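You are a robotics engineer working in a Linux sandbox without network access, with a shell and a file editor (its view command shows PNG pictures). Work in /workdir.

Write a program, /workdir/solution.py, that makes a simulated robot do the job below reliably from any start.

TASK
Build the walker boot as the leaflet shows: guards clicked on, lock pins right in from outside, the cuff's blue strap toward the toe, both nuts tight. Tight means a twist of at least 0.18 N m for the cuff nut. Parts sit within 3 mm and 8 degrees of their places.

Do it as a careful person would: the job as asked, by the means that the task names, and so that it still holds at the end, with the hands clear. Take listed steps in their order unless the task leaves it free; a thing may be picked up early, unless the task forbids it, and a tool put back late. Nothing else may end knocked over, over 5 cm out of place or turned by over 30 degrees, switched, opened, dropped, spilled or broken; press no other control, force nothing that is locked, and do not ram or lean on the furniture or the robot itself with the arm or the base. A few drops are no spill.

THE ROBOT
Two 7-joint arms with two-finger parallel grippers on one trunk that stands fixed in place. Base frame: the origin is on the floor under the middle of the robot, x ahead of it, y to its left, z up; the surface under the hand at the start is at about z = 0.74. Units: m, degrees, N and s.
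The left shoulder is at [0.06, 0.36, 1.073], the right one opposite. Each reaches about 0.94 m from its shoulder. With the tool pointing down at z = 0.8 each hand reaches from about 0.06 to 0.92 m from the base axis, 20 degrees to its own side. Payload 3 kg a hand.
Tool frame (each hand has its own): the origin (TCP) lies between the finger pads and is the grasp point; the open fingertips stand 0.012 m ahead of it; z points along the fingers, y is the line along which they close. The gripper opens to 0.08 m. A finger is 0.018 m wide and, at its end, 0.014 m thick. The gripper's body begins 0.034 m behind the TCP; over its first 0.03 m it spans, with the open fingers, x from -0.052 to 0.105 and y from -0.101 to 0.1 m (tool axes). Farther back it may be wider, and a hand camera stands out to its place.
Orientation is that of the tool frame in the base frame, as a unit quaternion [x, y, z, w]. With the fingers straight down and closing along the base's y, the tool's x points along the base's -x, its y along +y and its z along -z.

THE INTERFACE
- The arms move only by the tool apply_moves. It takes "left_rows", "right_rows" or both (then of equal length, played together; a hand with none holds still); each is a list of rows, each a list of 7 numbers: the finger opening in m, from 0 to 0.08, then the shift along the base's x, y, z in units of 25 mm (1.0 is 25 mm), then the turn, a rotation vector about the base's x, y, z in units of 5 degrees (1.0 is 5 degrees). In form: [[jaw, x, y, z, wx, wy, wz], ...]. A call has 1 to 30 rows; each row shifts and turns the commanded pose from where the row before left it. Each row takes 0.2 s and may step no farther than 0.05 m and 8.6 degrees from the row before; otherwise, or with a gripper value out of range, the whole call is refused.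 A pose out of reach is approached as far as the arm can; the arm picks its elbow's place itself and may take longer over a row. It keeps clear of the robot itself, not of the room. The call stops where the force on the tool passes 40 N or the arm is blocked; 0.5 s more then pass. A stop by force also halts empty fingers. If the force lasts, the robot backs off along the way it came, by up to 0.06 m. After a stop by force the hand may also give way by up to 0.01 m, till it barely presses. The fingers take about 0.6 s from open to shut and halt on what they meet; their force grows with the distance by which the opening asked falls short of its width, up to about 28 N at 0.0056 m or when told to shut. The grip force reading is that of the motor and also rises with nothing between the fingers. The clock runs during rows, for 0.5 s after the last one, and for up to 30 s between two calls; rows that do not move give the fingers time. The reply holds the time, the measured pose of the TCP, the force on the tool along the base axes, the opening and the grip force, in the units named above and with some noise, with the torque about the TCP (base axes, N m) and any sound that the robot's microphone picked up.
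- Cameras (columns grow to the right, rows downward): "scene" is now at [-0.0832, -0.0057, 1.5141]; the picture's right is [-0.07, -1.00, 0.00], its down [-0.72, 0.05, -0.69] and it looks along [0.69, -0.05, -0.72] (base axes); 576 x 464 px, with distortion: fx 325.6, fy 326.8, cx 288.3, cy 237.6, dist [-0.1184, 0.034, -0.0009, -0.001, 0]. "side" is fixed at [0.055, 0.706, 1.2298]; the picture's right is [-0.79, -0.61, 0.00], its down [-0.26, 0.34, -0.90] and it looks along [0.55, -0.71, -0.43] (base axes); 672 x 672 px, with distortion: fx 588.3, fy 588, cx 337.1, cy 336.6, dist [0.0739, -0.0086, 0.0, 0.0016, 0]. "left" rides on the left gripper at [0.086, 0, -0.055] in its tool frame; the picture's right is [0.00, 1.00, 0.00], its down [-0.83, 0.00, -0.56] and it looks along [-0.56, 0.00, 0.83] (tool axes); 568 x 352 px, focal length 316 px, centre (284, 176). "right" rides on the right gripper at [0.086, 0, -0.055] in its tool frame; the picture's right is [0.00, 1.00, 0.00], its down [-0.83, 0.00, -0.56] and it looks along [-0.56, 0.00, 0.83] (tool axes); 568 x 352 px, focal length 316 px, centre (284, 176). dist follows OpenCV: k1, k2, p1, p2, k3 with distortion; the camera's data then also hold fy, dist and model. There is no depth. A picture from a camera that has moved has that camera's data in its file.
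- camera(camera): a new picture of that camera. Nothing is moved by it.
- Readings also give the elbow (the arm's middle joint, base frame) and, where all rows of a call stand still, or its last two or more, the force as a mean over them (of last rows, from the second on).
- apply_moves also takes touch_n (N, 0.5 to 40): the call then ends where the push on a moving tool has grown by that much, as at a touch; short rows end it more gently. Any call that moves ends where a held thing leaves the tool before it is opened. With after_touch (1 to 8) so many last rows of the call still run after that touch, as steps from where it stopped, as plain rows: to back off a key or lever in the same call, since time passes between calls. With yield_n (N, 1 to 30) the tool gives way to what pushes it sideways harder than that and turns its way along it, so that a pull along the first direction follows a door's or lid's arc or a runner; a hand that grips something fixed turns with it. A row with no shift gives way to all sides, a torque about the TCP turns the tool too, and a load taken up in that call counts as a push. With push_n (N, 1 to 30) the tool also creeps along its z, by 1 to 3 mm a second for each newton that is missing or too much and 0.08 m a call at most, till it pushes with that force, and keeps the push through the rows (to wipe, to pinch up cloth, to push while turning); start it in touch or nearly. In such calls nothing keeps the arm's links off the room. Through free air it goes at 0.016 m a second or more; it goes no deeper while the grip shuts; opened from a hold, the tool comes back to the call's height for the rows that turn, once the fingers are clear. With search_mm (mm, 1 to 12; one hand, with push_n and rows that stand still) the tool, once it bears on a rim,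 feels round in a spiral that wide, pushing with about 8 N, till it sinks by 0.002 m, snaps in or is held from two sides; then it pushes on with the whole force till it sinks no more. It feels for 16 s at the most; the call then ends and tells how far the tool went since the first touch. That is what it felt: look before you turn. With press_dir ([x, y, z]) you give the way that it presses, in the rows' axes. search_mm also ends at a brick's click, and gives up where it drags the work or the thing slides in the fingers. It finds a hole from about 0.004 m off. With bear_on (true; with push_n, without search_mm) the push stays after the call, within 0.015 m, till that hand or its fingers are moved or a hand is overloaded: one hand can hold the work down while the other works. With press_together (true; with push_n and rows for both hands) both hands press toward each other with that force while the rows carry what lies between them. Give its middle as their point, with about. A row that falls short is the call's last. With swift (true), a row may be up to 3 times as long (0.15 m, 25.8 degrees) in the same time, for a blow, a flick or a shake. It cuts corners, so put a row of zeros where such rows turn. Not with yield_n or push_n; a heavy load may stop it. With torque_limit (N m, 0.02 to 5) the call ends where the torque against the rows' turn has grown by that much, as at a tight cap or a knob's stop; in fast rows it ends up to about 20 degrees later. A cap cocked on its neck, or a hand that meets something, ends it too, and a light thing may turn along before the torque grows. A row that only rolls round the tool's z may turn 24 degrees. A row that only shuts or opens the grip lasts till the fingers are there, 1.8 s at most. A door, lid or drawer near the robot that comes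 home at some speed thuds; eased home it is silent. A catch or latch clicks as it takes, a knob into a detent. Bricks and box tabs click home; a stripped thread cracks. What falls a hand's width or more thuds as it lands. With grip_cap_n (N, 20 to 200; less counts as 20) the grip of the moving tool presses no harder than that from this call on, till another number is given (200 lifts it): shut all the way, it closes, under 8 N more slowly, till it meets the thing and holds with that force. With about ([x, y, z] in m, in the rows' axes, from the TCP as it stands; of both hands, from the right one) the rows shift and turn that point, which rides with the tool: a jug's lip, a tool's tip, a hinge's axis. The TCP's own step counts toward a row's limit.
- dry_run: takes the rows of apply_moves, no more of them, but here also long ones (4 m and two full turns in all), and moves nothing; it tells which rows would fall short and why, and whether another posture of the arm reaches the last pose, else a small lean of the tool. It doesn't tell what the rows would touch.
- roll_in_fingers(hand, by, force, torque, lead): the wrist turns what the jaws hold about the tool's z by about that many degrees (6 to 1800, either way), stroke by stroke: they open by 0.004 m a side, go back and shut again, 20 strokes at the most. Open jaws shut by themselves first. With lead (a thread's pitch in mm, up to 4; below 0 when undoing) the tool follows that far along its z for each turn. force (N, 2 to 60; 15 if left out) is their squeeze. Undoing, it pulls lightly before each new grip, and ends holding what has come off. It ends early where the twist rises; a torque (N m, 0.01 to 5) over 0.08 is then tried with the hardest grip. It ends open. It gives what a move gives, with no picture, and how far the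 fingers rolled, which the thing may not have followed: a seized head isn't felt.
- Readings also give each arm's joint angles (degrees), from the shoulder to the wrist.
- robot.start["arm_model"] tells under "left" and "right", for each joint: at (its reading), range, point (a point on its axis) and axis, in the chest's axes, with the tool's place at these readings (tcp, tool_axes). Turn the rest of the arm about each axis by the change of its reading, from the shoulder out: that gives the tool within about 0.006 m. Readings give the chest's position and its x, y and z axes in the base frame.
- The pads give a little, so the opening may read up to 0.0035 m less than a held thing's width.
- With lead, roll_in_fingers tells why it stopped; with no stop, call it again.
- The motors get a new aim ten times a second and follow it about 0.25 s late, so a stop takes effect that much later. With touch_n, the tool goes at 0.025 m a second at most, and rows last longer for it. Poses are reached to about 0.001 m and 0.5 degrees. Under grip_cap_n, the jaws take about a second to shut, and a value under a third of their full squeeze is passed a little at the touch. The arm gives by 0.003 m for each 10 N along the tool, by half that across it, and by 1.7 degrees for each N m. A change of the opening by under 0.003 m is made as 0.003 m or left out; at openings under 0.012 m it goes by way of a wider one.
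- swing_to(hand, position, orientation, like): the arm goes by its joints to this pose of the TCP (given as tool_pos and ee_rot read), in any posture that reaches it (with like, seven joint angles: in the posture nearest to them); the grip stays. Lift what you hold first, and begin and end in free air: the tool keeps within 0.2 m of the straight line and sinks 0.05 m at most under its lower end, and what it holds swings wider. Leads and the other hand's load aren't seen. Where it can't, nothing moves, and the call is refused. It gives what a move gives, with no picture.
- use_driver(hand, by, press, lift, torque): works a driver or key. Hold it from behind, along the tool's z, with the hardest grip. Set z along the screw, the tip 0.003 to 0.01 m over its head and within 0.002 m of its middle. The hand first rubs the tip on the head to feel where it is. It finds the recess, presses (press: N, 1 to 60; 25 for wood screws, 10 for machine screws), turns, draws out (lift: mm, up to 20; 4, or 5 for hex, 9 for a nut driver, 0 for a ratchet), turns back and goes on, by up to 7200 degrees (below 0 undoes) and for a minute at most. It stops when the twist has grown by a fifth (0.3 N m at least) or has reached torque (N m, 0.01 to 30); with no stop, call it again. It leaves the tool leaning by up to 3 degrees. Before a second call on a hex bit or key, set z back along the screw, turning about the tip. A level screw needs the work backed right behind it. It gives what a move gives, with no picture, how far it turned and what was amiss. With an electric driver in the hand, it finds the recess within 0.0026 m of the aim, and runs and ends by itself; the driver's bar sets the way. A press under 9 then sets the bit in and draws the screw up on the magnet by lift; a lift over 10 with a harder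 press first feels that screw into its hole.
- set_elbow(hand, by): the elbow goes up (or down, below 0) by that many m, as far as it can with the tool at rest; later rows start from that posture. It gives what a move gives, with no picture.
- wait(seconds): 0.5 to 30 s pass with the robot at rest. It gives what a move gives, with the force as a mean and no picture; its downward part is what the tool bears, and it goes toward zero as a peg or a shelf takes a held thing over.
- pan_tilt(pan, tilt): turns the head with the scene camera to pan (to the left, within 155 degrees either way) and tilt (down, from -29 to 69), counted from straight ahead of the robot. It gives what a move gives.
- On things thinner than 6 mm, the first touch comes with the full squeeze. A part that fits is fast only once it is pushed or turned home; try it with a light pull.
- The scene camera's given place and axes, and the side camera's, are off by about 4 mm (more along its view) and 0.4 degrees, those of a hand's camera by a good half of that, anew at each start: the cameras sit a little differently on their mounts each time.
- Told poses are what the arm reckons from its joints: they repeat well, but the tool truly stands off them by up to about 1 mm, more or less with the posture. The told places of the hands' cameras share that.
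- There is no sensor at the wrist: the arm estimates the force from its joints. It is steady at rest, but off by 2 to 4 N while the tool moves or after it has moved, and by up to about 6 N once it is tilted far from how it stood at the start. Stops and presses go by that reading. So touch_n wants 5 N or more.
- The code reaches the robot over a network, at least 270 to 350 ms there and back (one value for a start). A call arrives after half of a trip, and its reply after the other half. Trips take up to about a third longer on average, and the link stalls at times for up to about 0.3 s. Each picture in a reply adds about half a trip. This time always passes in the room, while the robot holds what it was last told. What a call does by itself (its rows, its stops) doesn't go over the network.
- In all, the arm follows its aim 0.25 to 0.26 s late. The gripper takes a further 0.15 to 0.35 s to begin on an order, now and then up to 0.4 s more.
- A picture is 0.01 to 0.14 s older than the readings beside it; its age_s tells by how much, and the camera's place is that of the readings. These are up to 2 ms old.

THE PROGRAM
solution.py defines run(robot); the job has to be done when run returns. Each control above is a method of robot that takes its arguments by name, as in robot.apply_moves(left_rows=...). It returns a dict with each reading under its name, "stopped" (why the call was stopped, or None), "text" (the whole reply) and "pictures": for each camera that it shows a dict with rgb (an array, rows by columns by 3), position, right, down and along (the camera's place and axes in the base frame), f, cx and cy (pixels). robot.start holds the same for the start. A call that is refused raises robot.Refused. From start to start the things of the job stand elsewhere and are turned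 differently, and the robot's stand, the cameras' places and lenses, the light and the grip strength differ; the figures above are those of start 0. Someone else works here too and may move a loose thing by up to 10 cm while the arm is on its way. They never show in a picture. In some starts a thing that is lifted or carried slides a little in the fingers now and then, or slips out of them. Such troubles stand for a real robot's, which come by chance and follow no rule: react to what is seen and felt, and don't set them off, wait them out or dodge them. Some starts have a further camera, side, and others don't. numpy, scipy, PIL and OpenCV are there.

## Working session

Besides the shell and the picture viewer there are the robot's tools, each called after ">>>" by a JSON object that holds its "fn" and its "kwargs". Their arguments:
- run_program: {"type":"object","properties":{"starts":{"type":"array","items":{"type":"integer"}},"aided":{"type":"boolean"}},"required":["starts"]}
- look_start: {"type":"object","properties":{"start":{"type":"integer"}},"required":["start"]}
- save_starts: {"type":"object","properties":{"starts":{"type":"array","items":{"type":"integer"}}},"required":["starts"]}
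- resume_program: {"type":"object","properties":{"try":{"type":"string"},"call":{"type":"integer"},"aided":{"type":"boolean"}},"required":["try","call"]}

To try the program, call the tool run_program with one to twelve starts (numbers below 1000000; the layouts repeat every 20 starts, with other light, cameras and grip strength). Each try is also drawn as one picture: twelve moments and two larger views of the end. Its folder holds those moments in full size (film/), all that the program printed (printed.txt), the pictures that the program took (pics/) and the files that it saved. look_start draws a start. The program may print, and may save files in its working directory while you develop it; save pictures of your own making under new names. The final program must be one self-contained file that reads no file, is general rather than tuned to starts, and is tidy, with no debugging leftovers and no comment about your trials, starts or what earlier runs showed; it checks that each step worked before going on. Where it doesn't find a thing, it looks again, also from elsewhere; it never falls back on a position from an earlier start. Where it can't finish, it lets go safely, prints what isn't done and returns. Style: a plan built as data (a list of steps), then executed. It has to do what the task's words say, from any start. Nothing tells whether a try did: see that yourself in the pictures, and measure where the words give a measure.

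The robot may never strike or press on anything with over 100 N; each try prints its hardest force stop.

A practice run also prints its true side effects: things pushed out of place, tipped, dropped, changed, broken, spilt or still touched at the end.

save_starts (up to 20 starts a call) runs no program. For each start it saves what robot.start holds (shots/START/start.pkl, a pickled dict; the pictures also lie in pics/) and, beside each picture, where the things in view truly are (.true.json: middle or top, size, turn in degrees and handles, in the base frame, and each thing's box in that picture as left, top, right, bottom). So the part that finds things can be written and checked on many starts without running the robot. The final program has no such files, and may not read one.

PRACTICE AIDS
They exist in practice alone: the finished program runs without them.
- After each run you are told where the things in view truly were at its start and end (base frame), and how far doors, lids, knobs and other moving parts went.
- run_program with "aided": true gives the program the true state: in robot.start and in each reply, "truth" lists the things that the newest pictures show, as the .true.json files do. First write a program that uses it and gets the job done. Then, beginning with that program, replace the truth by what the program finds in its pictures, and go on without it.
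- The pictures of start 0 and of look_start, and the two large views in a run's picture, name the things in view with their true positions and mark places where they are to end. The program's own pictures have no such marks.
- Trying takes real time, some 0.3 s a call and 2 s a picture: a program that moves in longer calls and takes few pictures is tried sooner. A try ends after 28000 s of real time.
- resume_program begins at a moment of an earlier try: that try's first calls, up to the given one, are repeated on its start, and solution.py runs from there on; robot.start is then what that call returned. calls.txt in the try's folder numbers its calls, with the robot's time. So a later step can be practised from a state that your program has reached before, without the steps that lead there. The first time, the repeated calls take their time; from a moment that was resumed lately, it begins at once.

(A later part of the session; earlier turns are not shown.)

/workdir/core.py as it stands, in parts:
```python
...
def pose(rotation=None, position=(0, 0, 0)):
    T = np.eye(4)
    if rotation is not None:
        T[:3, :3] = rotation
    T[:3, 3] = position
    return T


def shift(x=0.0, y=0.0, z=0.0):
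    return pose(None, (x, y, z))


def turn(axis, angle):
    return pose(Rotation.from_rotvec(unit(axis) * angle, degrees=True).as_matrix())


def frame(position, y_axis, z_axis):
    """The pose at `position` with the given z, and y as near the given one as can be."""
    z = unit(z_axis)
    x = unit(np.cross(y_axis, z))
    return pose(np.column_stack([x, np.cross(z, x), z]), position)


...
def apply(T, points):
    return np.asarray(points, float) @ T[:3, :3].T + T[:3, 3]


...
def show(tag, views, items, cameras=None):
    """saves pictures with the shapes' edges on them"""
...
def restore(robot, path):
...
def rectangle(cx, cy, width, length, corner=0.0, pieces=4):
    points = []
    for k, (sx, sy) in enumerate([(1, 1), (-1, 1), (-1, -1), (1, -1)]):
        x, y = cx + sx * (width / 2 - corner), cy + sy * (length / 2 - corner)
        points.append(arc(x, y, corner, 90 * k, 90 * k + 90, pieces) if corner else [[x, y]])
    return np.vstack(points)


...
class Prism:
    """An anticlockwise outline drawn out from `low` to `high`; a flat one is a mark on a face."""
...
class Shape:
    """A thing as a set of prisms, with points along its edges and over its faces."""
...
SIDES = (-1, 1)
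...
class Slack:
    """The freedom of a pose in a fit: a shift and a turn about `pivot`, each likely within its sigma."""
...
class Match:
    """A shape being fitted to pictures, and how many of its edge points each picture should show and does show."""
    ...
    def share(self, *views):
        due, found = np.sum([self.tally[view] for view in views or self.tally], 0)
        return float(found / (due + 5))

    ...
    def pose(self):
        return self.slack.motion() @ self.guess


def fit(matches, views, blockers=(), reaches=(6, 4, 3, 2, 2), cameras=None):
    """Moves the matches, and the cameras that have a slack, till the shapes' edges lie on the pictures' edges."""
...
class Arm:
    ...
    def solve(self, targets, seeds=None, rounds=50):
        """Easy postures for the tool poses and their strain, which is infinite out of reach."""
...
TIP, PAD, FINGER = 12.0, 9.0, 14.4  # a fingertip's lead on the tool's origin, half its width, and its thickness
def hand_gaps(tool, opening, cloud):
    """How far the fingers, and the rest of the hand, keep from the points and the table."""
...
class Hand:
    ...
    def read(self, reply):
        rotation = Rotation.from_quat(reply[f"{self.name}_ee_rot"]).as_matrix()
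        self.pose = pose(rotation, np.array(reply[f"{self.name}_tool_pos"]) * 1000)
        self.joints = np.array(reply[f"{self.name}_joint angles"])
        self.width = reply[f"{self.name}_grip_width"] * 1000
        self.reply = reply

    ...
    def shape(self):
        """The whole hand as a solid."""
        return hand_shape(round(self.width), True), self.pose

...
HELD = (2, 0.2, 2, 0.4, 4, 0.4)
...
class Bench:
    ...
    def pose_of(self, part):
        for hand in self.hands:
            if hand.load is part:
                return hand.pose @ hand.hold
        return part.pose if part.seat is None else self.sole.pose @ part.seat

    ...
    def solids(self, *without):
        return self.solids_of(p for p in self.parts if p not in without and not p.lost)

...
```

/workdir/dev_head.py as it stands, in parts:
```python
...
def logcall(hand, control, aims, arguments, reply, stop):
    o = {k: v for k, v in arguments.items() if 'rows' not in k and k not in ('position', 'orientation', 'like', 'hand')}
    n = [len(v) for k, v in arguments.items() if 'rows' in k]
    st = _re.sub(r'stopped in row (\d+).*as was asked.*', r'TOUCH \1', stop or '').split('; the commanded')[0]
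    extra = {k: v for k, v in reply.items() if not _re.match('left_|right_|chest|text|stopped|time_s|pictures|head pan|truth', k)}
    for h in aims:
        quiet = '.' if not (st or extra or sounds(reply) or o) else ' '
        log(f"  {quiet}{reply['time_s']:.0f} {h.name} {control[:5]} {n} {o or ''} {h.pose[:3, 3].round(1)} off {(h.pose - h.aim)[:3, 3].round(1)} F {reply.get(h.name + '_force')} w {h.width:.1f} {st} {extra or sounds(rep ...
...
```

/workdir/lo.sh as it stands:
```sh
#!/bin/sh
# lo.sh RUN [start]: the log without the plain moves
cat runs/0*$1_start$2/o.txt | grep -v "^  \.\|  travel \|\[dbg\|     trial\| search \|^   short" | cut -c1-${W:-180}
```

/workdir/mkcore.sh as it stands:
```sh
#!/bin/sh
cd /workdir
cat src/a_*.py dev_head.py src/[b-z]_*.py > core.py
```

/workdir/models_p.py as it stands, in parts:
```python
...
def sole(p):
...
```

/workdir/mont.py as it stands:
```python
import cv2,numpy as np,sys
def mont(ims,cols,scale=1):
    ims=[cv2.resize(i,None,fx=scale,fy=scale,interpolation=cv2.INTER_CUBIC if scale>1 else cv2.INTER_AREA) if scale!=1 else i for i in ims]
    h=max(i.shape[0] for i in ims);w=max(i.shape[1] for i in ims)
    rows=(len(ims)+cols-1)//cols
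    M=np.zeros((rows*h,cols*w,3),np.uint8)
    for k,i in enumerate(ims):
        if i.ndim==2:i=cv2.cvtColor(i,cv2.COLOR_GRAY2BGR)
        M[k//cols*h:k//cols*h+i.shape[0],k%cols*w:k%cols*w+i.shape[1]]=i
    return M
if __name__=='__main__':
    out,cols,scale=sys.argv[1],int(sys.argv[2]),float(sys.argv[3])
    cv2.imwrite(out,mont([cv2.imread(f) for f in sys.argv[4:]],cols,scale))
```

```bash
cd /workdir && sh lo.sh 31 33 | sed -n '18,200p' | W=170 cut -c1-170; sh lo.sh 31 34 | grep choose | head -2;  sh lo.sh 31 31 | grep choose | head -5
```

```text
   94 right apply [8]  [591.1  64.8 877.3] off [0.3 0.  0.1] F [0.7, -2.0, -1.5] w 80.0  {"right joints allow a turn about the tool's z of": [120.0, -270.0]}
   100 right apply [18]  [ 597.1 -290.7 1073.3] off [-0.4 -0.7  0.3] F [0.0, 0.0, -2.3] w 80.0  {"right joints allow a turn about the tool's z of": [110.0, -210.0]}
   105 right apply [7]  [ 482.4 -210.5 1040.9] off [-0.7  0.1  0.3] F [-0.5, -1.2, -1.0] w 80.0  {"right joints allow a turn about the tool's z of": [80.0, -240.0]}
   110 right apply [13]  [ 571.9 -431.4 1047.5] off [0.5 0.4 0.2] F [1.1, 0.7, -0.8] w 80.0  {"right joints allow a turn about the tool's z of": [140.0, -180.0]}
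   115 right apply [10]  [ 379.  -429.8 1068.8] off [-1.   0.2 -1.2] F [0.0, -0.3, -1.8] w 80.0  {"right joints allow a turn about the tool's z of": [190.0, -250.0]}
mount left [ 2.03  1.3   1.59 -0.05 -0.13  0.  ] [0.92, 0.88, 0.87, 0.95, 0.93, 0.93, 0.86, 0.89, 0.89]
mount right [ 2.08  0.24 -0.02 -0.09  0.12 -0.15] [0.9, 0.92, 0.92, 0.92, 0.93, 0.9, 0.88, 0.9]
sole (622.9,68.7,739.8) yaw -72.5 tilt 0.0 [623.8  68.9 776.4]
leaflet (802.1,-55.8,740.0) yaw -93.7 tilt 0.0 [872.4 -60.3 873.4]
long wedge (552.6,-295.1,747.8) yaw -89.8 tilt 0.4 [ 537.8 -295.1  754.4]
middle wedge (511.0,-396.5,747.5) yaw 130.5 tilt 1.5 [ 516.7 -391.8  754.2]
short wedge (552.7,-205.0,747.5) yaw -89.9 tilt 0.5 [ 547.7 -204.9  752.7]
cushion (680.0,-203.1,747.9) yaw 90.6 tilt 0.7 [ 680.  -203.   752.9]
heel guard (606.0,-343.2,748.1) yaw -90.0 tilt 0.4 [ 640.8 -343.2  768.2]
toe guard (753.0,-343.1,748.5) yaw -90.1 tilt 0.6 [ 718.  -343.   761.1]
cuff (726.8,444.1,747.5) yaw -107.6 tilt 0.3 [726.9 444.1 769.9]
upright (539.8,512.5,764.2) yaw 177.2 tilt 90.1 [517.7 426.2 764. ]
upright (605.6,495.7,764.3) yaw -174.5 tilt 90.2 [583.6 409.4 764. ]
nut (687.7,268.3,748.0) yaw -1.3 tilt 0.7 [687.8 268.2 757.4]
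nut (634.4,282.0,748.0) yaw 0.4 tilt 1.0 [634.4 281.9 757.4]
lock pin (484.0,294.7,756.8) yaw -104.0 tilt 0.3 [483.  290.7 756.9]
lock pin (549.8,277.8,756.9) yaw -103.9 tilt 0.6 [548.8 273.8 756.8]
## checkpoint 0 call 61 sim 116 real 124 in calls 117
== long wedge
  choose long wedge: right grip 0 twin [0. 0. 0.] cost 1.70 q [  7.  24.   1. 145.  -3.  12.  10.]
   124 right apply [14]  [ 504.2 -269.8  860.5] off [ 1.2 -0.1 -0.3] F [-0.3, -0.9, -0.3] w 80.0  {"right joints allow a turn about the tool's z of": [110.0, -230.0]}
  confirm long wedge [0.79] (552.4,-295.1,748.3) yaw -90.0 tilt 0.6 moved [0.6 0.7]
   127 right apply [4]  [ 502.7 -295.2  801.9] off [-0.   0.2  0.2] F [0.3, 0.0, 0.0] w 80.0  {"right joints allow a turn about the tool's z of": [160.0, -260.0]}
   129 right apply [4]  [ 502.5 -294.9  801.9] off [-0.2  0.5  0.2] F [-0.1, -0.4, -0.8] w 68.0  {"right joints allow a turn about the tool's z of": [160.0, -260.0]}
  confirm long wedge [0.82, 0.88] (552.6,-295.2,748.1) yaw -90.0 tilt 0.3 moved [0.4 0.3]
   131 right apply [2]  [ 502.6 -295.   780.9] off [-0.1  0.3 -0.4] F [-1.3, -0.3, -0.2] w 68.0  {"right joints allow a turn about the tool's z of": [160.0, -260.0]}
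   132 right apply [5] {'touch_n': 12} [ 502.  -295.1  761. ] off [-0.6  0.2 -0.3] F [-1.4, -1.0, -0.3] w 68.0  {"right joints allow a turn about the tool's z of": [160.0
   134 right apply [4]  [ 502.5 -295.1  761. ] off [-0.1  0.2 -0.3] F [-1.2, -1.1, -0.6] w 55.0  {"right joints allow a turn about the tool's z of": [160.0, -260.0]}
   136 right apply [4]  [ 502.3 -295.2  791.1] off [-0.3  0.1 -0.2] F [1.1, -1.1, -2.1] w 55.0  {"right joints allow a turn about the tool's z of": [160.0, -260.0]}
   141 right apply [19]  [663.1  82.6 839.7] off [-1.8  0.7 -0.3] F [0.1, -1.0, 0.0] w 55.0  {"right joints allow a turn about the tool's z of": [110.0, -250.0]}
   143 right apply [1]  [664.6  82.2 816.1] off [-0.3  0.3  0.3] F [-0.7, -1.4, -1.7] w 55.0  {"right joints allow a turn about the tool's z of": [110.0, -250.0]}
   149 left apply [22]  [733.3 283.2 975.8] off [ 1.3  1.1 -0.7] F [-3.3, -0.6, 1.4] w 80.0  {"left joints allow a turn about the tool's z of": [100.0, -240.0]}
  boot [0.94, 0.82] [224, 659] [0.31 0.   0.05]
  measure held [0.87, 0.79] [104, 241] [ 0.29  0.03 -0.6   0.37 -0.09 -0.18] n 1
   153 right apply [4]  [664.8  81.8 787.8] off [-0.7 -0.1 -0. ] F [0.9, 0.1, -0.6] w 55.0  {"right joints allow a turn about the tool's z of": [110.0, -250.0]}
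   155 right apply [7] {'touch_n': 20} [665.3  82.2 781.2] off [-0.2  0.3  0.9] F [-0.6, -1.4, 1.2] w 55.0  {"right joints allow a turn about the tool's z of": [110.0, -2
   157 right apply [4]  [665.4  82.2 780.7] off [-0.1  0.3  0.4] F [-3.2, -1.7, 5.7] w 59.0  {"right joints allow a turn about the tool's z of": [110.0, -250.0]}
   159 right apply [4]  [665.5  81.9 795.4] off [-0.1  0.   0.1] F [-1.0, 0.4, -0.3] w 59.0  {"right joints allow a turn about the tool's z of": [110.0, -250.0]}
   160 right apply [2]  [665.3  81.9 824.7] off [-0.4  0.2 -0.6] F [0.1, -0.6, -1.3] w 59.0  {"right joints allow a turn about the tool's z of": [110.0, -250.0]}
   161 right apply [2]  [665.3  81.3 865.1] off [-0.5 -0.2 -0.2] F [0.6, 1.2, -0.9] w 80.0  {"right joints allow a turn about the tool's z of": [110.0, -250.0]}
  boot [0.87, 0.9] [889, 560] [ 0.17 -0.18  0.11]
  inspect long wedge off [ 0.02 -0.09  0.4  -0.33 -0.13 -0.17] share [0.82, 0.82, 0.82] [(200, 168), (240, 198)] colour 0.98
## checkpoint 1 call 86 sim 161 real 184 in calls 175
== cushion
  choose cushion: right grip 1 twin [  0.   0. 180.] cost 0.96 q [ 13.  43.   1. 104.  -3.  33.  16.]
   166 right apply [12]  [ 679.5 -177.   861.1] off [-0.8 -0.2 -0.6] F [-1.1, -0.5, -1.6] w 80.0  {"right joints allow a turn about the tool's z of": [130.0, -250.0]}
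  confirm cushion [0.9] (679.9,-203.4,747.9) yaw 90.1 tilt 0.5 moved [0.3 0.7]
   169 right apply [4]  [ 679.4 -202.7  802.3] off [-0.3  0.3  0.4] F [0.6, 0.2, -0.9] w 80.0  {"right joints allow a turn about the tool's z of": [130.0, -260.0]}
   171 right apply [4]  [ 679.3 -202.6  802.2] off [-0.4  0.4  0.3] F [0.4, 0.0, -1.2] w 68.0  {"right joints allow a turn about the tool's z of": [130.0, -260.0]}
  confirm cushion [0.88, 0.91] (679.9,-203.3,748.1) yaw 90.0 tilt 0.4 moved [0.2 0.3]
   172 right apply [1]  [ 680.1 -203.1  782.5] off [0.4 0.1 0.4] F [-0.1, -0.4, -1.6] w 68.0  {"right joints allow a turn about the tool's z of": [130.0, -260.0]}
   174 right apply [5] {'touch_n': 12} [ 679.9 -202.6  762.3] off [0.1 0.6 0.2] F [-0.9, -0.7, 0.0] w 68.0  {"right joints allow a turn about the tool's z of": [130.0, -2
   177 right apply [4]  [ 680.  -202.6  762.6] off [0.2 0.6 0.5] F [-0.9, -0.8, 0.1] w 46.5  {"right joints allow a turn about the tool's z of": [130.0, -260.0]}
   179 right apply [4]  [ 679.1 -203.2  792.2] off [-0.7  0.   0.1] F [-1.4, 0.9, -2.1] w 46.5  {"right joints allow a turn about the tool's z of": [130.0, -260.0]}
   182 right apply [13]  [576.7  53.5 816.6] off [-0.1 -0.  -0.5] F [0.3, -0.5, -1.8] w 46.5  {"right joints allow a turn about the tool's z of": [130.0, -260.0]}
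   186 left apply [7]  [ 619.6  294.1 1005.2] off [0.1 0.  0.1] F [-1.9, -1.0, -0.1] w 80.0  {"left joints allow a turn about the tool's z of": [90.0, -240.0]}
  boot [0.91, 0.85] [201, 720] [-0.08  0.36 -0.05]
  measure held [0.23, 0.58] [97, 95] [ 1.74 -0.03  4.59  0.11 -3.04  0.02] n 15
   189 right apply [1]  [578.8  54.9 821.7] off [-0.   0.2  0.2] F [-0.4, -1.2, -1.7] w 46.5  {"right joints allow a turn about the tool's z of": [120.0, -260.0]}
  boot [0.91, 0.84] [201, 728] [ 0.02 -0.07 -0.03]
  measure held [0.25, 0.42] [99, 101] [-0.06  0.1   3.21  0.09 -3.92  0.19] n 15
!! TROUBLE the cushion has slid too far in the fingers
   194 right apply [13]  [ 682.2 -203.4  796. ] off [ 0.1 -0.2 -0.6] F [-0.1, 0.0, -0.9] w 46.5  {"right joints allow a turn about the tool's z of": [130.0, -250.0]}
   198 right apply [8] {'touch_n': 12} [ 682.1 -203.5  766.5] off [ 0.  -0.3 -0.1] F [0.3, -1.7, -0.4] w 46.5  {"right joints allow a turn about the tool's z of": [130.0,
   200 right apply [4]  [ 682.1 -203.5  766.5] off [ 0.  -0.3 -0.1] F [0.3, -1.6, -0.3] w 67.5  {"right joints allow a turn about the tool's z of": [130.0, -250.0]}
   201 right apply [3]  [ 682.6 -203.5  781.1] off [-0.2 -0.3 -0.5] F [-0.2, -0.9, -1.6] w 67.5  {"right joints allow a turn about the tool's z of": [130.0, -250.0]}
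   202 right apply [2]  [ 683.9 -203.2  810.7] off [-0.3 -0.  -0.8] F [0.4, -1.0, -2.2] w 67.5  {"right joints allow a turn about the tool's z of": [130.0, -250.0]}
   204 right apply [2]  [ 685.3 -203.3  850.9] off [-0.8 -0.2 -0.6] F [-0.7, -1.0, -1.7] w 79.5  {"right joints allow a turn about the tool's z of": [130.0, -250.0]}
  choose cushion: right grip 1 twin [  0.   0. 180.] cost 1.14 q [ 13.  43.   1. 105.  -2.  32.  16.]
   206 right apply [4]  [ 679.3 -178.2  861.5] off [ 0.1 -0.2 -0.5] F [0.1, -1.8, -1.9] w 79.5  {"right joints allow a turn about the tool's z of": [130.0, -260.0]}
  confirm cushion [0.85] (682.3,-204.2,746.8) yaw 89.4 tilt 0.8 moved [2.9 1. ]
   209 right apply [4]  [ 682.5 -203.6  800.8] off [ 0.1 -0.1 -0. ] F [-1.0, -1.4, -0.3] w 79.5  {"right joints allow a turn about the tool's z of": [130.0, -260.0]}
   211 right apply [4]  [ 682.3 -203.5  800.4] off [-0.1 -0.  -0.4] F [-0.7, -1.8, -0.4] w 67.5  {"right joints allow a turn about the tool's z of": [130.0, -260.0]}
  confirm cushion [0.8, 0.93] (681.6,-203.9,747.7) yaw 89.6 tilt 0.4 moved [1.2 1. ]
   213 right apply [1]  [ 682.  -204.   782.3] off [ 0.6 -0.1  0.6] F [-1.1, -0.4, -1.6] w 67.5  {"right joints allow a turn about the tool's z of": [130.0, -260.0]}
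   215 right apply [6] {'touch_n': 12} [ 681.2 -203.8  761.8] off [-0.3  0.1  0.1] F [0.0, -1.1, 0.3] w 67.5  {"right joints allow a turn about the tool's z of": [130.0, 
   217 right apply [4]  [ 681.3 -204.5  762.3] off [-0.2 -0.6  0.6] F [-0.1, -1.4, -0.6] w 46.5  {"right joints allow a turn about the tool's z of": [130.0, -260.0]}
   218 right apply [4]  [ 681.  -204.5  791.5] off [-0.5 -0.6 -0.2] F [-1.6, -0.3, -1.9] w 46.5  {"right joints allow a turn about the tool's z of": [130.0, -260.0]}
   222 right apply [13]  [577.6  53.5 816.6] off [ 1.  -0.5 -0.3] F [-1.0, -0.7, -1.0] w 46.5  {"right joints allow a turn about the tool's z of": [130.0, -260.0]}
   224 left apply [2]  [ 619.7  293.9 1005.3] off [ 0.6 -0.1  0.6] F [-3.7, -0.8, -0.5] w 80.0  {"left joints allow a turn about the tool's z of": [90.0, -240.0]}
  boot [0.9, 0.84] [201, 719] [-0.03 -0.12 -0.03]
  measure held [0.2, 0.55] [95, 94] [ 1.59 -0.01  4.42  0.05 -3.14  0.03] n 15
   228 right apply [1]  [578.2  54.3 821.4] off [-0.4 -0.3  0.2] F [-1.1, -2.4, -1.4] w 46.5  {"right joints allow a turn about the tool's z of": [120.0, -260.0]}
  boot [0.91, 0.85] [203, 730] [0.29 0.09 0.  ]
  measure held [0.19, 0.53] [95, 92] [-0.07 -0.06  0.07 -0.01 -0.59 -0.04] n 15
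   231 right apply [4]  [579.3  54.3 794.1] off [ 0.5 -0.4  0.3] F [-0.9, -1.5, -0.6] w 46.5  {"right joints allow a turn about the tool's z of": [120.0, -260.0]}
   233 right apply [7] {'touch_n': 20} [579.5  54.8 786.3] off [ 0.7  0.1 -0. ] F [-1.1, -0.7, 0.3] w 46.5  {"right joints allow a turn about the tool's z of": [120.0, -2
   235 right apply [4]  [579.5  54.8 786.3] off [ 0.7  0.1 -0. ] F [-1.2, -1.0, -0.2] w 59.5  {"right joints allow a turn about the tool's z of": [120.0, -260.0]}
   236 right apply [3]  [580.2  54.6 800.8] off [ 0.4 -0.4 -0.5] F [-0.3, -0.5, -1.0] w 59.5  {"right joints allow a turn about the tool's z of": [120.0, -260.0]}
   238 right apply [2]  [581.5  55.  830.2] off [-0.2 -0.6 -1. ] F [-0.5, 0.2, -0.9] w 59.5  {"right joints allow a turn about the tool's z of": [120.0, -260.0]}
   239 right apply [2]  [584.3  56.1 870.9] off [ 0.1 -0.3 -0.2] F [-0.8, 0.0, -1.1] w 79.5  {"right joints allow a turn about the tool's z of": [120.0, -260.0]}
  boot [0.83, 0.9] [814, 677] [ 0.12 -0.75 -0.02]
  inspect cushion off [ 0.02  1.81  3.1  -3.35 -0.49  0.28] share [0.94, 0.94, 0.94] [(194, 179), (161, 160)] colour 1.00
   246 right apply [24]  [ 378.9 -429.8 1068.6] off [-1.1  0.2 -1.4] F [-0.8, 0.2, -0.1] w 79.5  {"right joints allow a turn about the tool's z of": [190.0, -250.0]}
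   254 left apply [27]  [546.2  68.  926.6] off [-0.1  0.1 -0.1] F [-1.5, 0.8, 1.5] w 80.0  {"left joints allow a turn about the tool's z of": [250.0, -120.0]}
   262 left apply [27]  [595.7 158.8 890.5] off [-0.   1.1  1.4] F [-2.5, -2.1, 1.2] w 80.0  {"left joints allow a turn about the tool's z of": [160.0, -240.0]}
  boot [0.93, 0.93] [765, 625] [-0.23  0.91 -0.01]
  inspect cushion off [ 0.12  2.05  2.89 -3.52 -0.14  0.22] share [0.96, 0.95, 0.95] [(188, 183), (191, 184)] colour 1.00
!! TROUBLE the cushion does not sit right
  choose cushion: left grip 0 twin [  0.   0. 180.] cost 0.62 q [  25.   36.    5.  113.   -0.   34. -133.]
   269 left apply [19]  [592.   33.7 885.3] off [-0.6  0.4  0.6] F [-3.6, 1.0, 0.5] w 80.0  {"left joints allow a turn about the tool's z of": [110.0, -280.0]}
  confirm cushion [0.94] (578.5,54.6,770.8) yaw 108.0 tilt 3.8 moved [0.2 0.3]
   273 left apply [4]  [581.6  56.4 825. ] off [-0.2  0.5  0.4] F [-1.8, -2.1, 1.5] w 80.0  {"left joints allow a turn about the tool's z of": [110.0, -290.0]}
   274 left apply [4]  [581.5  56.3 824.7] off [-0.3  0.4  0.1] F [-1.6, -1.9, 1.3] w 68.0  {"left joints allow a turn about the tool's z of": [110.0, -290.0]}
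  confirm cushion [0.94, 0.88] (578.3,54.7,770.8) yaw 108.0 tilt 3.8 moved [0.2 0.2]
   276 left apply [1]  [580.8  55.1 805.2] off [ 0.3 -0.3  0.5] F [-2.7, -1.7, 1.9] w 68.0  {"left joints allow a turn about the tool's z of": [110.0, -290.0]}
   278 left apply [6] {'touch_n': 12} [579.3  54.6 785.3] off [ 0.1 -0.4  0.5] F [-0.8, -1.7, 1.9] w 68.0  {"left joints allow a turn about the tool's z of": [110.0, -290
   280 left apply [4]  [579.5  54.9 785.1] off [ 0.3 -0.1  0.3] F [-1.3, -1.7, 1.8] w 55.3  {"left joints allow a turn about the tool's z of": [110.0, -290.0]}
   282 left apply [4]  [579.   55.2 814.9] off [-0.2  0.2  0.1] F [-2.2, -1.1, 1.0] w 55.3  {"left joints allow a turn about the tool's z of": [110.0, -290.0]}
   283 left apply [3]  [577.2  54.  818. ] off [ 0.5 -0.2  1. ] F [-1.5, -0.2, 1.4] w 55.3  {"left joints allow a turn about the tool's z of": [110.0, -290.0]}
   289 right apply [18]  [ 513.6 -181.6 1005.2] off [-0.1  0.2 -0.2] F [0.4, 0.0, -1.3] w 79.5  {"right joints allow a turn about the tool's z of": [210.0, -120.0]}
  boot [0.96, 0.87] [137, 532] [0.37 0.39 0.08]
  measure held [0.93, 0.72] [109, 97] [ 0.1  -0.15  0.45  0.08  0.7  -0.03] n 1
   293 left apply [4]  [577.5  53.7 790. ] off [ 0.5 -0.6  0.1] F [-2.1, -1.6, 1.7] w 55.3  {"left joints allow a turn about the tool's z of": [110.0, -290.0]}
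   295 left apply [7] {'touch_n': 20} [576.9  53.9 782.4] off [-0.1 -0.4  0. ] F [-1.0, -1.0, 3.0] w 55.3  {"left joints allow a turn about the tool's z of": [110.0, -290
   297 left apply [4]  [576.9  53.8 782.4] off [-0.1 -0.5  0. ] F [-1.0, -1.1, 2.3] w 59.2  {"left joints allow a turn about the tool's z of": [110.0, -290.0]}
   298 left apply [3]  [577.7  53.9 796.9] off [ 0.5 -0.5 -0.5] F [-2.2, -0.8, -1.7] w 59.2  {"left joints allow a turn about the tool's z of": [110.0, -290.0]}
   300 left apply [2]  [578.   54.  826.9] off [ 0.4 -0.6 -0.5] F [-2.3, -0.4, 0.8] w 59.2  {"left joints allow a turn about the tool's z of": [110.0, -290.0]}
   301 left apply [2]  [578.   54.2 867.2] off [-0.  -0.6 -0.2] F [-1.6, -0.2, 0.4] w 80.0  {"left joints allow a turn about the tool's z of": [110.0, -290.0]}
  boot [0.92, 0.87] [336, 710] [-0.59 -0.45 -0.01]
  inspect cushion off [ 0.27 -0.08  0.37 -0.01  0.49 -0.09] share [0.96, 0.96, 0.63] [(161, 156), (194, 191)] colour 1.00
## checkpoint 2 call 171 sim 301 real 372 in calls 358
== middle wedge
  choose middle wedge: right grip 1 twin [0. 0. 0.] cost 1.02 q [ -6.  25.   2. 143.   4.  12. -48.]
   305 right apply [11]  [ 500.1 -376.3  861.7] off [-0.6 -1.   0.1] F [-0.9, 0.8, 0.6] w 79.5  {"right joints allow a turn about the tool's z of": [170.0, -160.0]}
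  confirm middle wedge [0.71] (512.2,-395.8,745.9) yaw 130.4 tilt 1.6 moved [2.1 0.9]
   308 right apply [4]  [ 517.3 -392.   799.1] off [-0.1 -0.2 -0.5] F [0.1, -0.7, 0.1] w 79.5  {"right joints allow a turn about the tool's z of": [210.0, -210.0]}
   310 right apply [4]  [ 517.2 -391.8  799.3] off [-0.2  0.  -0.3] F [0.3, -0.3, -0.3] w 67.5  {"right joints allow a turn about the tool's z of": [210.0, -210.0]}
  confirm middle wedge [0.67, 0.73] (511.3,-395.8,747.6) yaw 130.1 tilt 0.7 moved [1.9 0.9]
   312 right apply [1]  [ 517.3 -391.6  781.3] off [ 0.1 -0.6  0.1] F [-1.1, -1.7, -1.5] w 67.5  {"right joints allow a turn about the tool's z of": [210.0, -210.0]}
   314 right apply [5] {'touch_n': 12} [ 517.1 -391.1  760.6] off [-0.3 -0.3 -0.6] F [-1.3, -0.3, 0.7] w 67.5  {"right joints allow a turn about the tool's z of": [210.0,
   316 right apply [4]  [ 517.  -391.   760.7] off [-0.4 -0.2 -0.5] F [-1.4, -0.3, 0.7] w 55.3  {"right joints allow a turn about the tool's z of": [210.0, -210.0]}
   317 right apply [4]  [ 517.3 -391.3  791.2] off [-0.1 -0.5  0. ] F [-2.5, -1.9, -0.6] w 55.3  {"right joints allow a turn about the tool's z of": [210.0, -210.0]}
   324 left apply [30]  [462.2 272.2 985.9] off [-1.  -0.2  1. ] F [-2.8, -1.9, 0.0] w 80.0  {"left joints allow a turn about the tool's z of": [200.0, -180.0]}
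   329 left apply [21]  [ 378.1  429.8 1072.5] off [-1.9 -0.2  2.5] F [-0.9, -1.3, 0.0] w 80.0  {"left joints allow a turn about the tool's z of": [250.0, -190.0]}
   338 right apply [30]  [631.6 -93.9 839.7] off [-0.   1.2 -0.3] F [-1.7, 0.2, -1.0] w 55.3  {"right joints allow a turn about the tool's z of": [260.0, -130.0]}
   342 right apply [18]  [705.2  97.2 839.9] off [ 0.1  2.2 -0.1] F [-1.4, -1.3, -0.8] w 55.3  {"right joints allow a turn about the tool's z of": [290.0, -60.0]}
   345 right apply [1]  [705.2  95.  827.8] off [ 0.1 -0.   0.4] F [-0.3, -0.4, -0.7] w 55.3  {"right joints allow a turn about the tool's z of": [290.0, -50.0]}
   349 left apply [15]  [ 548.9  283.4 1018.3] off [-0.4  0.9  0.3] F [-3.1, -0.2, -0.2] w 80.0  {"left joints allow a turn about the tool's z of": [200.0, -200.0]}
  boot [0.9, 0.89] [409, 705] [0.8  0.26 0.02]
  measure held [0.92, 0.77] [178, 153] [-0.12 -0.17 -1.08  0.02 -0.53 -0.09] n 1
   353 right apply [3]  [705.8  94.9 806.8] off [-0.2 -0.2  0.3] F [-2.1, -1.3, -0.5] w 55.3  {"right joints allow a turn about the tool's z of": [290.0, -50.0]}
   355 right apply [4]  [706.2  95.2 799.4] off [0.2 0.1 0.4] F [-1.6, -0.6, 0.0] w 55.3  {"right joints allow a turn about the tool's z of": [290.0, -50.0]}
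   356 right apply [4]  [705.8  95.2 799.4] off [-0.2  0.1  0.4] F [-2.2, -1.1, -0.3] w 57.5  {"right joints allow a turn about the tool's z of": [290.0, -50.0]}
   358 right apply [3]  [705.4  95.1 814. ] off [-0.5  0.  -0. ] F [-0.7, -0.1, -1.8] w 57.8  {"right joints allow a turn about the tool's z of": [290.0, -50.0]}
   359 right apply [2]  [705.8  95.3 843.9] off [ 0.2  0.3 -0.1] F [-1.2, -0.7, -2.4] w 57.8  {"right joints allow a turn about the tool's z of": [290.0, -50.0]}
   361 right apply [2]  [705.5  95.3 884.1] off [0.2 0.3 0.1] F [-0.9, 0.2, -0.3] w 79.8  {"right joints allow a turn about the tool's z of": [290.0, -50.0]}
  boot [0.88, 0.91] [788, 877] [ 0.11 -0.42  0.09]
  inspect middle wedge off [-0.05 -0.48  0.31 -0.28 -0.09 -0.19] share [0.76, 0.76, 0.77] [(215, 174), (237, 177)] colour 0.98
## checkpoint 3 call 200 sim 361 real 463 in calls 448
== short wedge
  choose short wedge: right grip 0 twin [0. 0. 0.] cost 1.00 q [ 15.  29.   2. 133.  -4.  18.  21.]
   369 right apply [30]  [ 580.5 -119.3  867.3] off [-0.2  0.5  0.7] F [-1.2, -0.5, -0.5] w 79.8  {"right joints allow a turn about the tool's z of": [170.0, -230.0]}
   371 right apply [8]  [ 546.1 -178.7  862.2] off [-0.3  0.3  0.4] F [-0.4, -0.9, -0.4] w 79.8  {"right joints allow a turn about the tool's z of": [140.0, -230.0]}
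  confirm short wedge [0.93] (553.5,-205.6,747.0) yaw -90.0 tilt 0.8 moved [1.2 0.4]
   376 right apply [4]  [ 547.4 -205.3  800.8] off [-0.1 -0.5 -0.7] F [-1.6, 0.6, -0.6] w 79.8  {"right joints allow a turn about the tool's z of": [140.0, -270.0]}
   378 right apply [4]  [ 547.4 -205.4  800.9] off [-0.1 -0.6 -0.6] F [-1.6, 0.7, -0.5] w 67.8  {"right joints allow a turn about the tool's z of": [140.0, -270.0]}
  confirm short wedge [0.94, 0.92] (553.2,-205.4,747.7) yaw -90.1 tilt 0.3 moved [0.8 0.6]
   379 right apply [1]  [ 547.6 -204.7  782.8] off [0.3 0.6 0.6] F [-1.5, 0.0, -1.2] w 67.8  {"right joints allow a turn about the tool's z of": [140.0, -270.0]}
   381 right apply [5] {'touch_n': 12} [ 547.3 -205.5  762.2] off [ 0.1 -0.1  0. ] F [-0.2, -0.6, -0.5] w 67.8  {"right joints allow a turn about the tool's z of": [140.0
   383 right apply [4]  [ 547.3 -205.5  762.4] off [ 0.1 -0.1  0.2] F [-0.1, -0.6, -0.6] w 55.3  {"right joints allow a turn about the tool's z of": [140.0, -270.0]}
   384 right apply [4]  [ 547.4 -205.4  792.1] off [ 0.2 -0.  -0.1] F [0.3, -1.5, -1.9] w 55.3  {"right joints allow a turn about the tool's z of": [140.0, -270.0]}
   390 right apply [20]  [709.4  95.3 855.8] off [ 1.5 -0.3  0.8] F [-2.0, -0.5, 0.9] w 55.3  {"right joints allow a turn about the tool's z of": [110.0, -240.0]}
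   392 right apply [1]  [707.8  95.4 834.1] off [-0.1 -0.2 -0.5] F [0.0, -1.2, -2.1] w 55.3  {"right joints allow a turn about the tool's z of": [110.0, -240.0]}
   393 left apply [2]  [ 552.1  282.7 1021.2] off [-0.2 -0.4 -0.7] F [-4.3, 0.1, 0.6] w 80.0  {"left joints allow a turn about the tool's z of": [200.0, -200.0]}
  boot [0.95, 0.88] [361, 703] [-0.02  0.02 -0.05]
  measure held [0.8, 0.81] [140, 140] [ 1.01 -0.16 -0.26  0.1  -0.12  0.12] n 1
   397 right apply [3]  [709.   95.3 811.4] off [ 0.2 -0.7 -0.3] F [-0.7, -0.2, -0.4] w 55.3  {"right joints allow a turn about the tool's z of": [110.0, -240.0]}
   399 right apply [7] {'touch_n': 20} [709.2  95.6 804.5] off [ 0.4 -0.4  0.3] F [-1.1, -0.9, 0.6] w 55.3  {"right joints allow a turn about the tool's z of": [110.0, -2
   401 right apply [4]  [708.8  95.8 804.3] off [ 0.  -0.2  0.1] F [-1.3, -1.4, 0.3] w 57.8  {"right joints allow a turn about the tool's z of": [110.0, -240.0]}
   402 right apply [3]  [708.8  95.7 818.8] off [-0.  -0.3 -0.4] F [-0.5, 1.3, 0.3] w 57.8  {"right joints allow a turn about the tool's z of": [110.0, -240.0]}
   404 right apply [2]  [708.5  95.9 849.2] off [-0.4 -0.1 -0. ] F [-1.3, 0.2, -2.0] w 57.8  {"right joints allow a turn about the tool's z of": [110.0, -240.0]}
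   405 right apply [2]  [709.1  96.  889.3] off [0.1 0.1 0.1] F [-0.8, 0.0, -1.4] w 79.8  {"right joints allow a turn about the tool's z of": [110.0, -240.0]}
  boot [0.88, 0.91] [782, 449] [ 0.06 -0.44  0.01]
  inspect short wedge off [ 0.36  0.08  0.18 -0.96 -0.08  0.04] share [0.93, 0.93, 0.93] [(210, 193), (185, 178)] colour 0.95
## checkpoint 4 call 226 sim 405 real 524 in calls 507
== heel guard
  choose heel guard: left grip 1 twin [0. 0. 0.] cost 1.98 q [ 48.  65.   3.  57.  -3.  58. -22.]
  choose long wedge: left grip 0 twin [0. 0. 0.] cost 2.24 q [  62.   70.    4.   52.   -4.   58. -107.]
  choose long wedge: left grip 0 twin [0. 0. 0.] cost 2.24 q [  62.   70.    4.   52.   -4.   58. -107.]
  choose long wedge: right grip 1 twin [0. 0. 0.] cost 3.13 q [ -14.   16.   -2.  165.  -34.   -1. -162.]
  choose cushion: right grip 5 twin [  0.   0. 180.] cost 1.77 q [  6.  30.   1. 128.  -0.  35.   5.]
  choose middle wedge: right grip 1 twin [0. 0. 0.] cost 0.85 q [-22.  21.  -2. 148.  33.  17. -11.]
  choose short wedge: left grip 1 twin [0. 0. 0.] cost 1.22 q [  58.   62.    5.   68.   -5.   50. -115.]
  choose short wedge: left grip 1 twin [0. 0. 0.] cost 1.22 q [  58.   62.    5.   68.   -5.   50. -115.]
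```

```bash
cd /workdir && sed -i "s/pictures|head pan|truth', k)/pictures|head pan|truth|.* joints allow', k)/; s/quiet = '.' if not (st or extra or sounds(reply) or o) else ' '/quiet = '.' if not (st or extra or sounds(reply)) else ' '/" dev_head.py && cat > lo.sh <<'E'
#!/bin/sh
# lo.sh RUN START [from-pattern] [lines]: the log without the plain moves
cat runs/0*$1_start$2/o.txt | sed -n "/${3:-== long}/,\$p" | grep -v "^  \.\|  travel \|\[dbg\|     trial\| search \|^   short\|joints allow\|^  confirm\|^  boot" | cut -c1-${W:-150} | head -${4:-60}
E
sh lo.sh 31 33 "== heel"; grep -n "dbg" runs/031_start33/o.txt | sed -n '9,22p' | tr '\n' ' '; grep -i "heard" runs/031_start33/o.txt | sed 's/{"[lr][a-z]* joints[^]]*]//' | cut -c1-200
```

```text
== heel guard
  choose heel guard: left grip 1 twin [0. 0. 0.] cost 1.98 q [ 48.  65.   3.  57.  -3.  58. -22.]
  choose heel guard: right grip 0 twin [0. 0. 0.] cost 0.42 q [  1.  34.   0. 117.  -0.  29. -88.]
  relay to (522.3,-246.2,747.9) yaw -72.3 tilt 0.0
  choose heel guard: left grip 1 twin [0. 0. 0.] cost 1.98 q [ 48.  65.   3.  57.  -3.  58. -22.]
  measure held [0.95, 0.89] [100, 140] [-0.21  0.2   0.25 -0.11  0.02  0.91] n 1
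  inspect heel guard off [ 0.05  0.12  1.24  0.17 -0.05 -0.03] share [0.91, 0.91, 0.91] [(181, 170), (153, 137)] colour 0.82
  inspect heel guard off [-0.08  0.16  0.    0.06 -0.18 -0.17] share [0.9, 0.91, 0.91] [(187, 177), (150, 134)] colour 0.81
## checkpoint 5 call 280 sim 508 real 655 in calls 635
== toe guard
  choose toe guard: right grip 1 twin [0. 0. 0.] cost 0.58 q [  1.  42.   0. 105.  -0.  33. -88.]
  measure held [0.93, 0.81] [105, 156] [ 0.44  0.12  0.33 -0.16  0.19  0.07] n 1
  inspect toe guard off [ 0.22 -0.14  1.45 -0.22  0.17  0.12] share [0.88, 0.88, 0.87] [(246, 210), (220, 203)] colour 1.00
  inspect toe guard off [-0.13 -0.18 -0.04  0.12 -0.1  -0.15] share [0.91, 0.91, 0.91] [(246, 224), (200, 187)] colour 1.00
## checkpoint 6 call 316 sim 575 real 749 in calls 728
== right upright
  choose upright: left grip 8 twin [  0.   0. 180.] cost 2.18 q [  6.  26.  -3. 138. -82.  38. -24.]
  measure held [0.94, 0.82] [182, 358] [ 0.93  0.04  0.08  0.06 -0.72  0.03] n 1
  inspect upright off [-0.01  0.31 -0.14 -0.   -0.05 -0.06] share [0.83, 0.84, 0.61] [(253, 225), (317, 256)] colour 0.94
## checkpoint 7 call 346 sim 638 real 843 in calls 819
== left upright
  choose upright: left grip 8 twin [  0.   0. 180.] cost 1.34 q [  8.  31.  -4. 127. -73.  40. -33.]
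  measure held [0.95, 0.85] [182, 365] [ 0.07 -0.01  0.27 -0.15 -0.23 -0.12] n 1
  inspect upright off [ 0.18 -0.07 -0.32  0.01  0.08  0.08] share [0.84, 0.83, 0.49] [(253, 228), (320, 256)] colour 0.96
## checkpoint 8 call 375 sim 695 real 934 in calls 907
== left lock pin
  choose lock pin: left grip 4 twin [-30.   0.   0.] cost 1.97 q [ -0.  29.   5. 129.  43.  33.  41.]
  measure held [0.88, 0.66] [122, 93] [ 0.34 -0.09  0.44  0.03 -0.05 -0.05] n 1
  measure held [0.87, 0.59] [47, 34] [ 0.32 -0.   -0.15  0.02  0.54 -0.  ] n 2
  inspect lock pin off [-8.64  0.15 -0.81  0.05 -1.85 -1.07] share [0.41, 0.75, 0.75] [(112, 85), (97, 76)] colour 0.90
  poise left [inf inf inf inf inf inf]
Traceback (most recent call last):
  File "solution.py", line 1744, in run
    b.do(step)
    ~~~~^^^^^^
  File "solution.py", line 1402, in do
    step.secure(self, part)
    ~~~~~~~~~~~^^^^^^^^^^^^
  File "solution.py", line 1693, in press_pin
    inward = {pusher: self.poise(pusher, PIN_HEAD + part.out + 3),
                      ~~~~~~~~~~^^^^^^^^^^^^^^^^^^^^^^^^^^^^^^^^^
  File "solution.py", line 1682, in poise
    raise Hopeless(f"the {hand.name} hand can't get at the side of the boot")
<run_path>.Hopeless: the left hand can't get at the side of the boot

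## checkpoint end call 405 sim 754 real 1011 in calls 979
184:   [dbg 8 pick] 212:   [dbg 9 measure] 213:   [dbg 10 measure] 232:   [dbg 11 measure] 233:   [dbg 12 measure] 251:   [dbg 13 pick] 279:   [dbg 14 measure] 280:   [dbg 15 measure] 299:   [dbg 16 measure] 300:   [dbg 17 measure] 310:   [dbg 18 inspect] 311:   [dbg 19 inspect] 323:   [dbg 20 inspect] 324:   [dbg 21 inspect]    505 left apply [24] {'touch_n': 28} [743.1 106.7 819.9] off [0. 0. 0.] F [-1.2, -1.6, 2.9] w 47.5 TOUCH 20 , 'heard': 'snap'}
   572 right apply [24] {'touch_n': 28} [512.4  33.4 806.6] off [0. 0. 0.] F [-3.1, -1.0, 4.2] w 63.0 TOUCH 19 , 'heard': 'snap'}
```

```bash
cd /workdir && python3 mont.py v/a.png 2 0.6 runs/031_start33/dbg/009.jpg runs/031_start33/dbg/010.jpg runs/031_start33/dbg/023.jpg runs/031_start33/dbg/024.jpg
```

```text
(no output)
```

View /workdir/v/a.png

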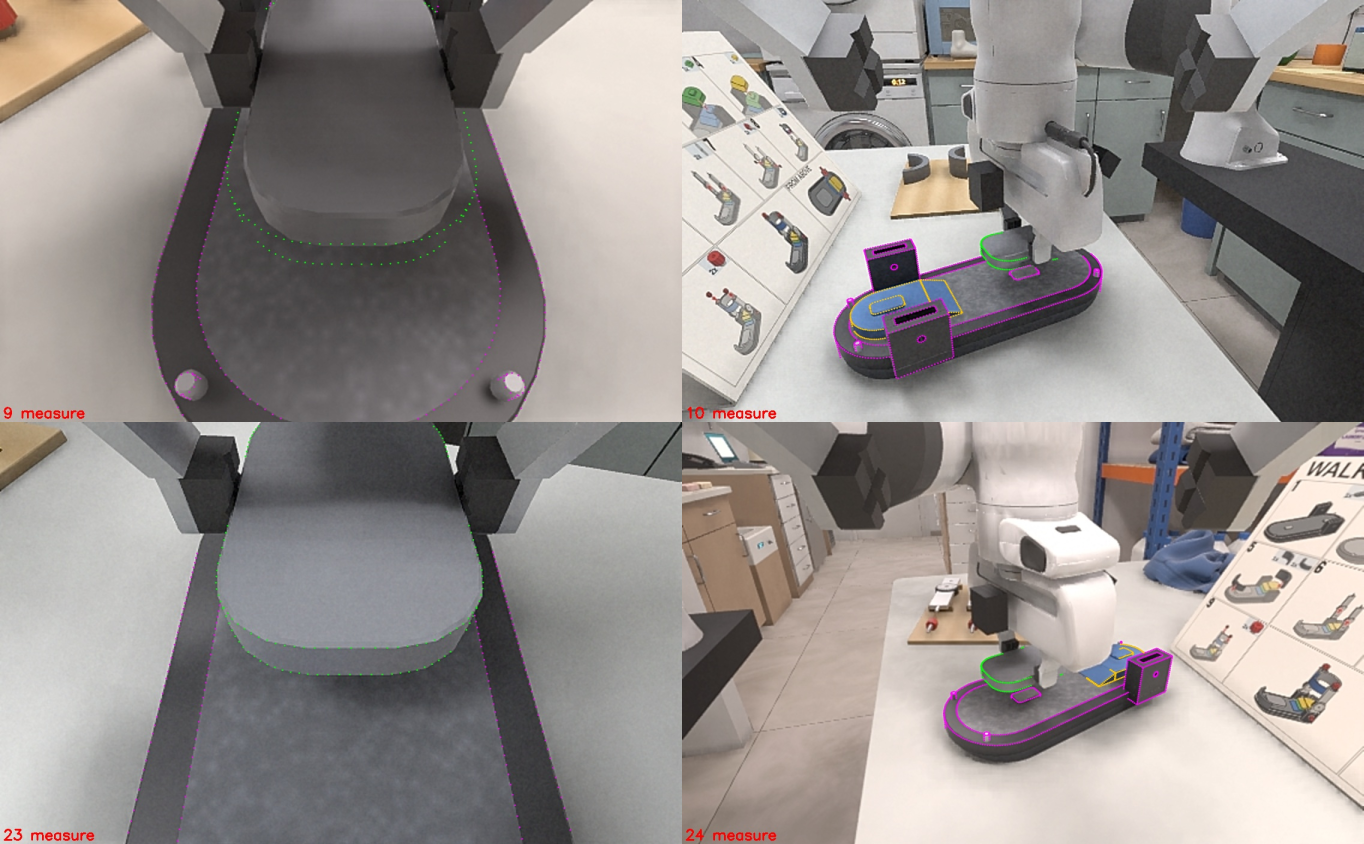

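```bash
cd /workdir && sh mkcore.sh && cat > t1.py <<'E'
exec(open('core.py').read())
log = print
class R: pass
b = restore(R(), 'runs/031_start33/rec/009_measure.pkl'); views=b._extra[1]; hand=b.right
for w,r in ((46.5,20.4),(48,18),(48,20.4),(49,18),(50,19),(51,20),(52,20)):
    o=rectangle(0,0,56.2,92,20.4,6)*[w/56.2,1]
    m=Match(Shape([Prism(o,0,10,'grey')]),b.pose_of(hand.load),Slack(HELD,hand.pose@shift(z=6))); fit([m],views,b.solids(hand.load),(7,4,2,2))
    print(w,[round(m.share(v),2) for v in views],m.slack.value)
    if w==49: show('c',views[:1],[(m.shape,m.pose)])
b = restore(R(), 'runs/031_start33/state_end.pkl'); hand=b.left; side=-1
for tilt in (25,35,45,55):
  for sign in SIDES:
    tool = frame((side*(66.7+14.8),78,50), sign * Y, turn(Y, side * tilt)[:3, :3] @ -Z); tool=b.sole.pose @ tool @ shift(np.sign(tool[0, 0]) * side * PAD, 0, -TIP)
    print(tilt,sign,hand.arm.solve([tool])[1],[(p.kind.name,*g) for p in b.parts if min(g:=np.round(hand_gaps(tool,0,apply(b.pose_of(p),p.kind.shape.cloud))).tolist())<8])
E
python3 t1.py
```

```text
46.5 [0.79, 0.75] [ 0.76 -0.09 -0.25  0.32  0.35  0.08]
48 [0.8, 0.74] [ 0.2  -0.07  0.21 -0.02 -0.5  -0.28]
48 [0.8, 0.74] [ 0.2  -0.07  0.21 -0.02 -0.5  -0.28]
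49 [0.56, 0.78] [ 0.21 -0.09  0.11 -0.16 -0.26 -0.04]
   [dbg 0 c]
50 [0.41, 0.78] [ 0.52  0.15 -0.22 -0.33  0.36  0.32]
51 [0.38, 0.71] [ 0.59  0.05 -0.13 -0.27  0.55  0.07]
52 [0.32, 0.58] [ 0.61 -0.01 -0.17 -0.27  0.63 -0.03]
25 -1 [0.54] [('upright', 17.0, 0.0), ('lock pin', -0.0, 38.0)]
25 1 [0.47] [('upright', 17.0, 3.0), ('lock pin', -0.0, 38.0)]
35 -1 [0.69] [('upright', 16.0, 0.0), ('lock pin', 0.0, 39.0)]
35 1 [0.66] [('nut', 40.0, 4.0), ('lock pin', 0.0, 31.0)]
45 -1 [0.83] [('upright', 15.0, 0.0), ('lock pin', -0.0, 41.0)]
45 1 [0.83] [('nut', 38.0, 0.0), ('lock pin', -0.0, 8.0)]
55 -1 [0.95] [('lock pin', 0.0, 32.0)]
55 1 [0.97] [('sole', 11.0, -14.0), ('leaflet', 36.0, -14.0), ('long wedge', 36.0, -14.0), ('middle wedge', 36.0, -14.0), ('short wedge', 36.0, -14.0), ('cushion', 36.0, -14.0), ('heel guard', 24.0, -14.0), ('toe guard', 36.0, -14.0), ('cuff', 36.0, -14.0), ('upright', 36.0, -14.0), ('upright', 16.0, -14.0), ('nut', 36.0, -14.0), ('nut', 36.0, -14.0), ('lock pin', 36.0, -14.0), ('lock pin', 0.0, -14.0)]
```

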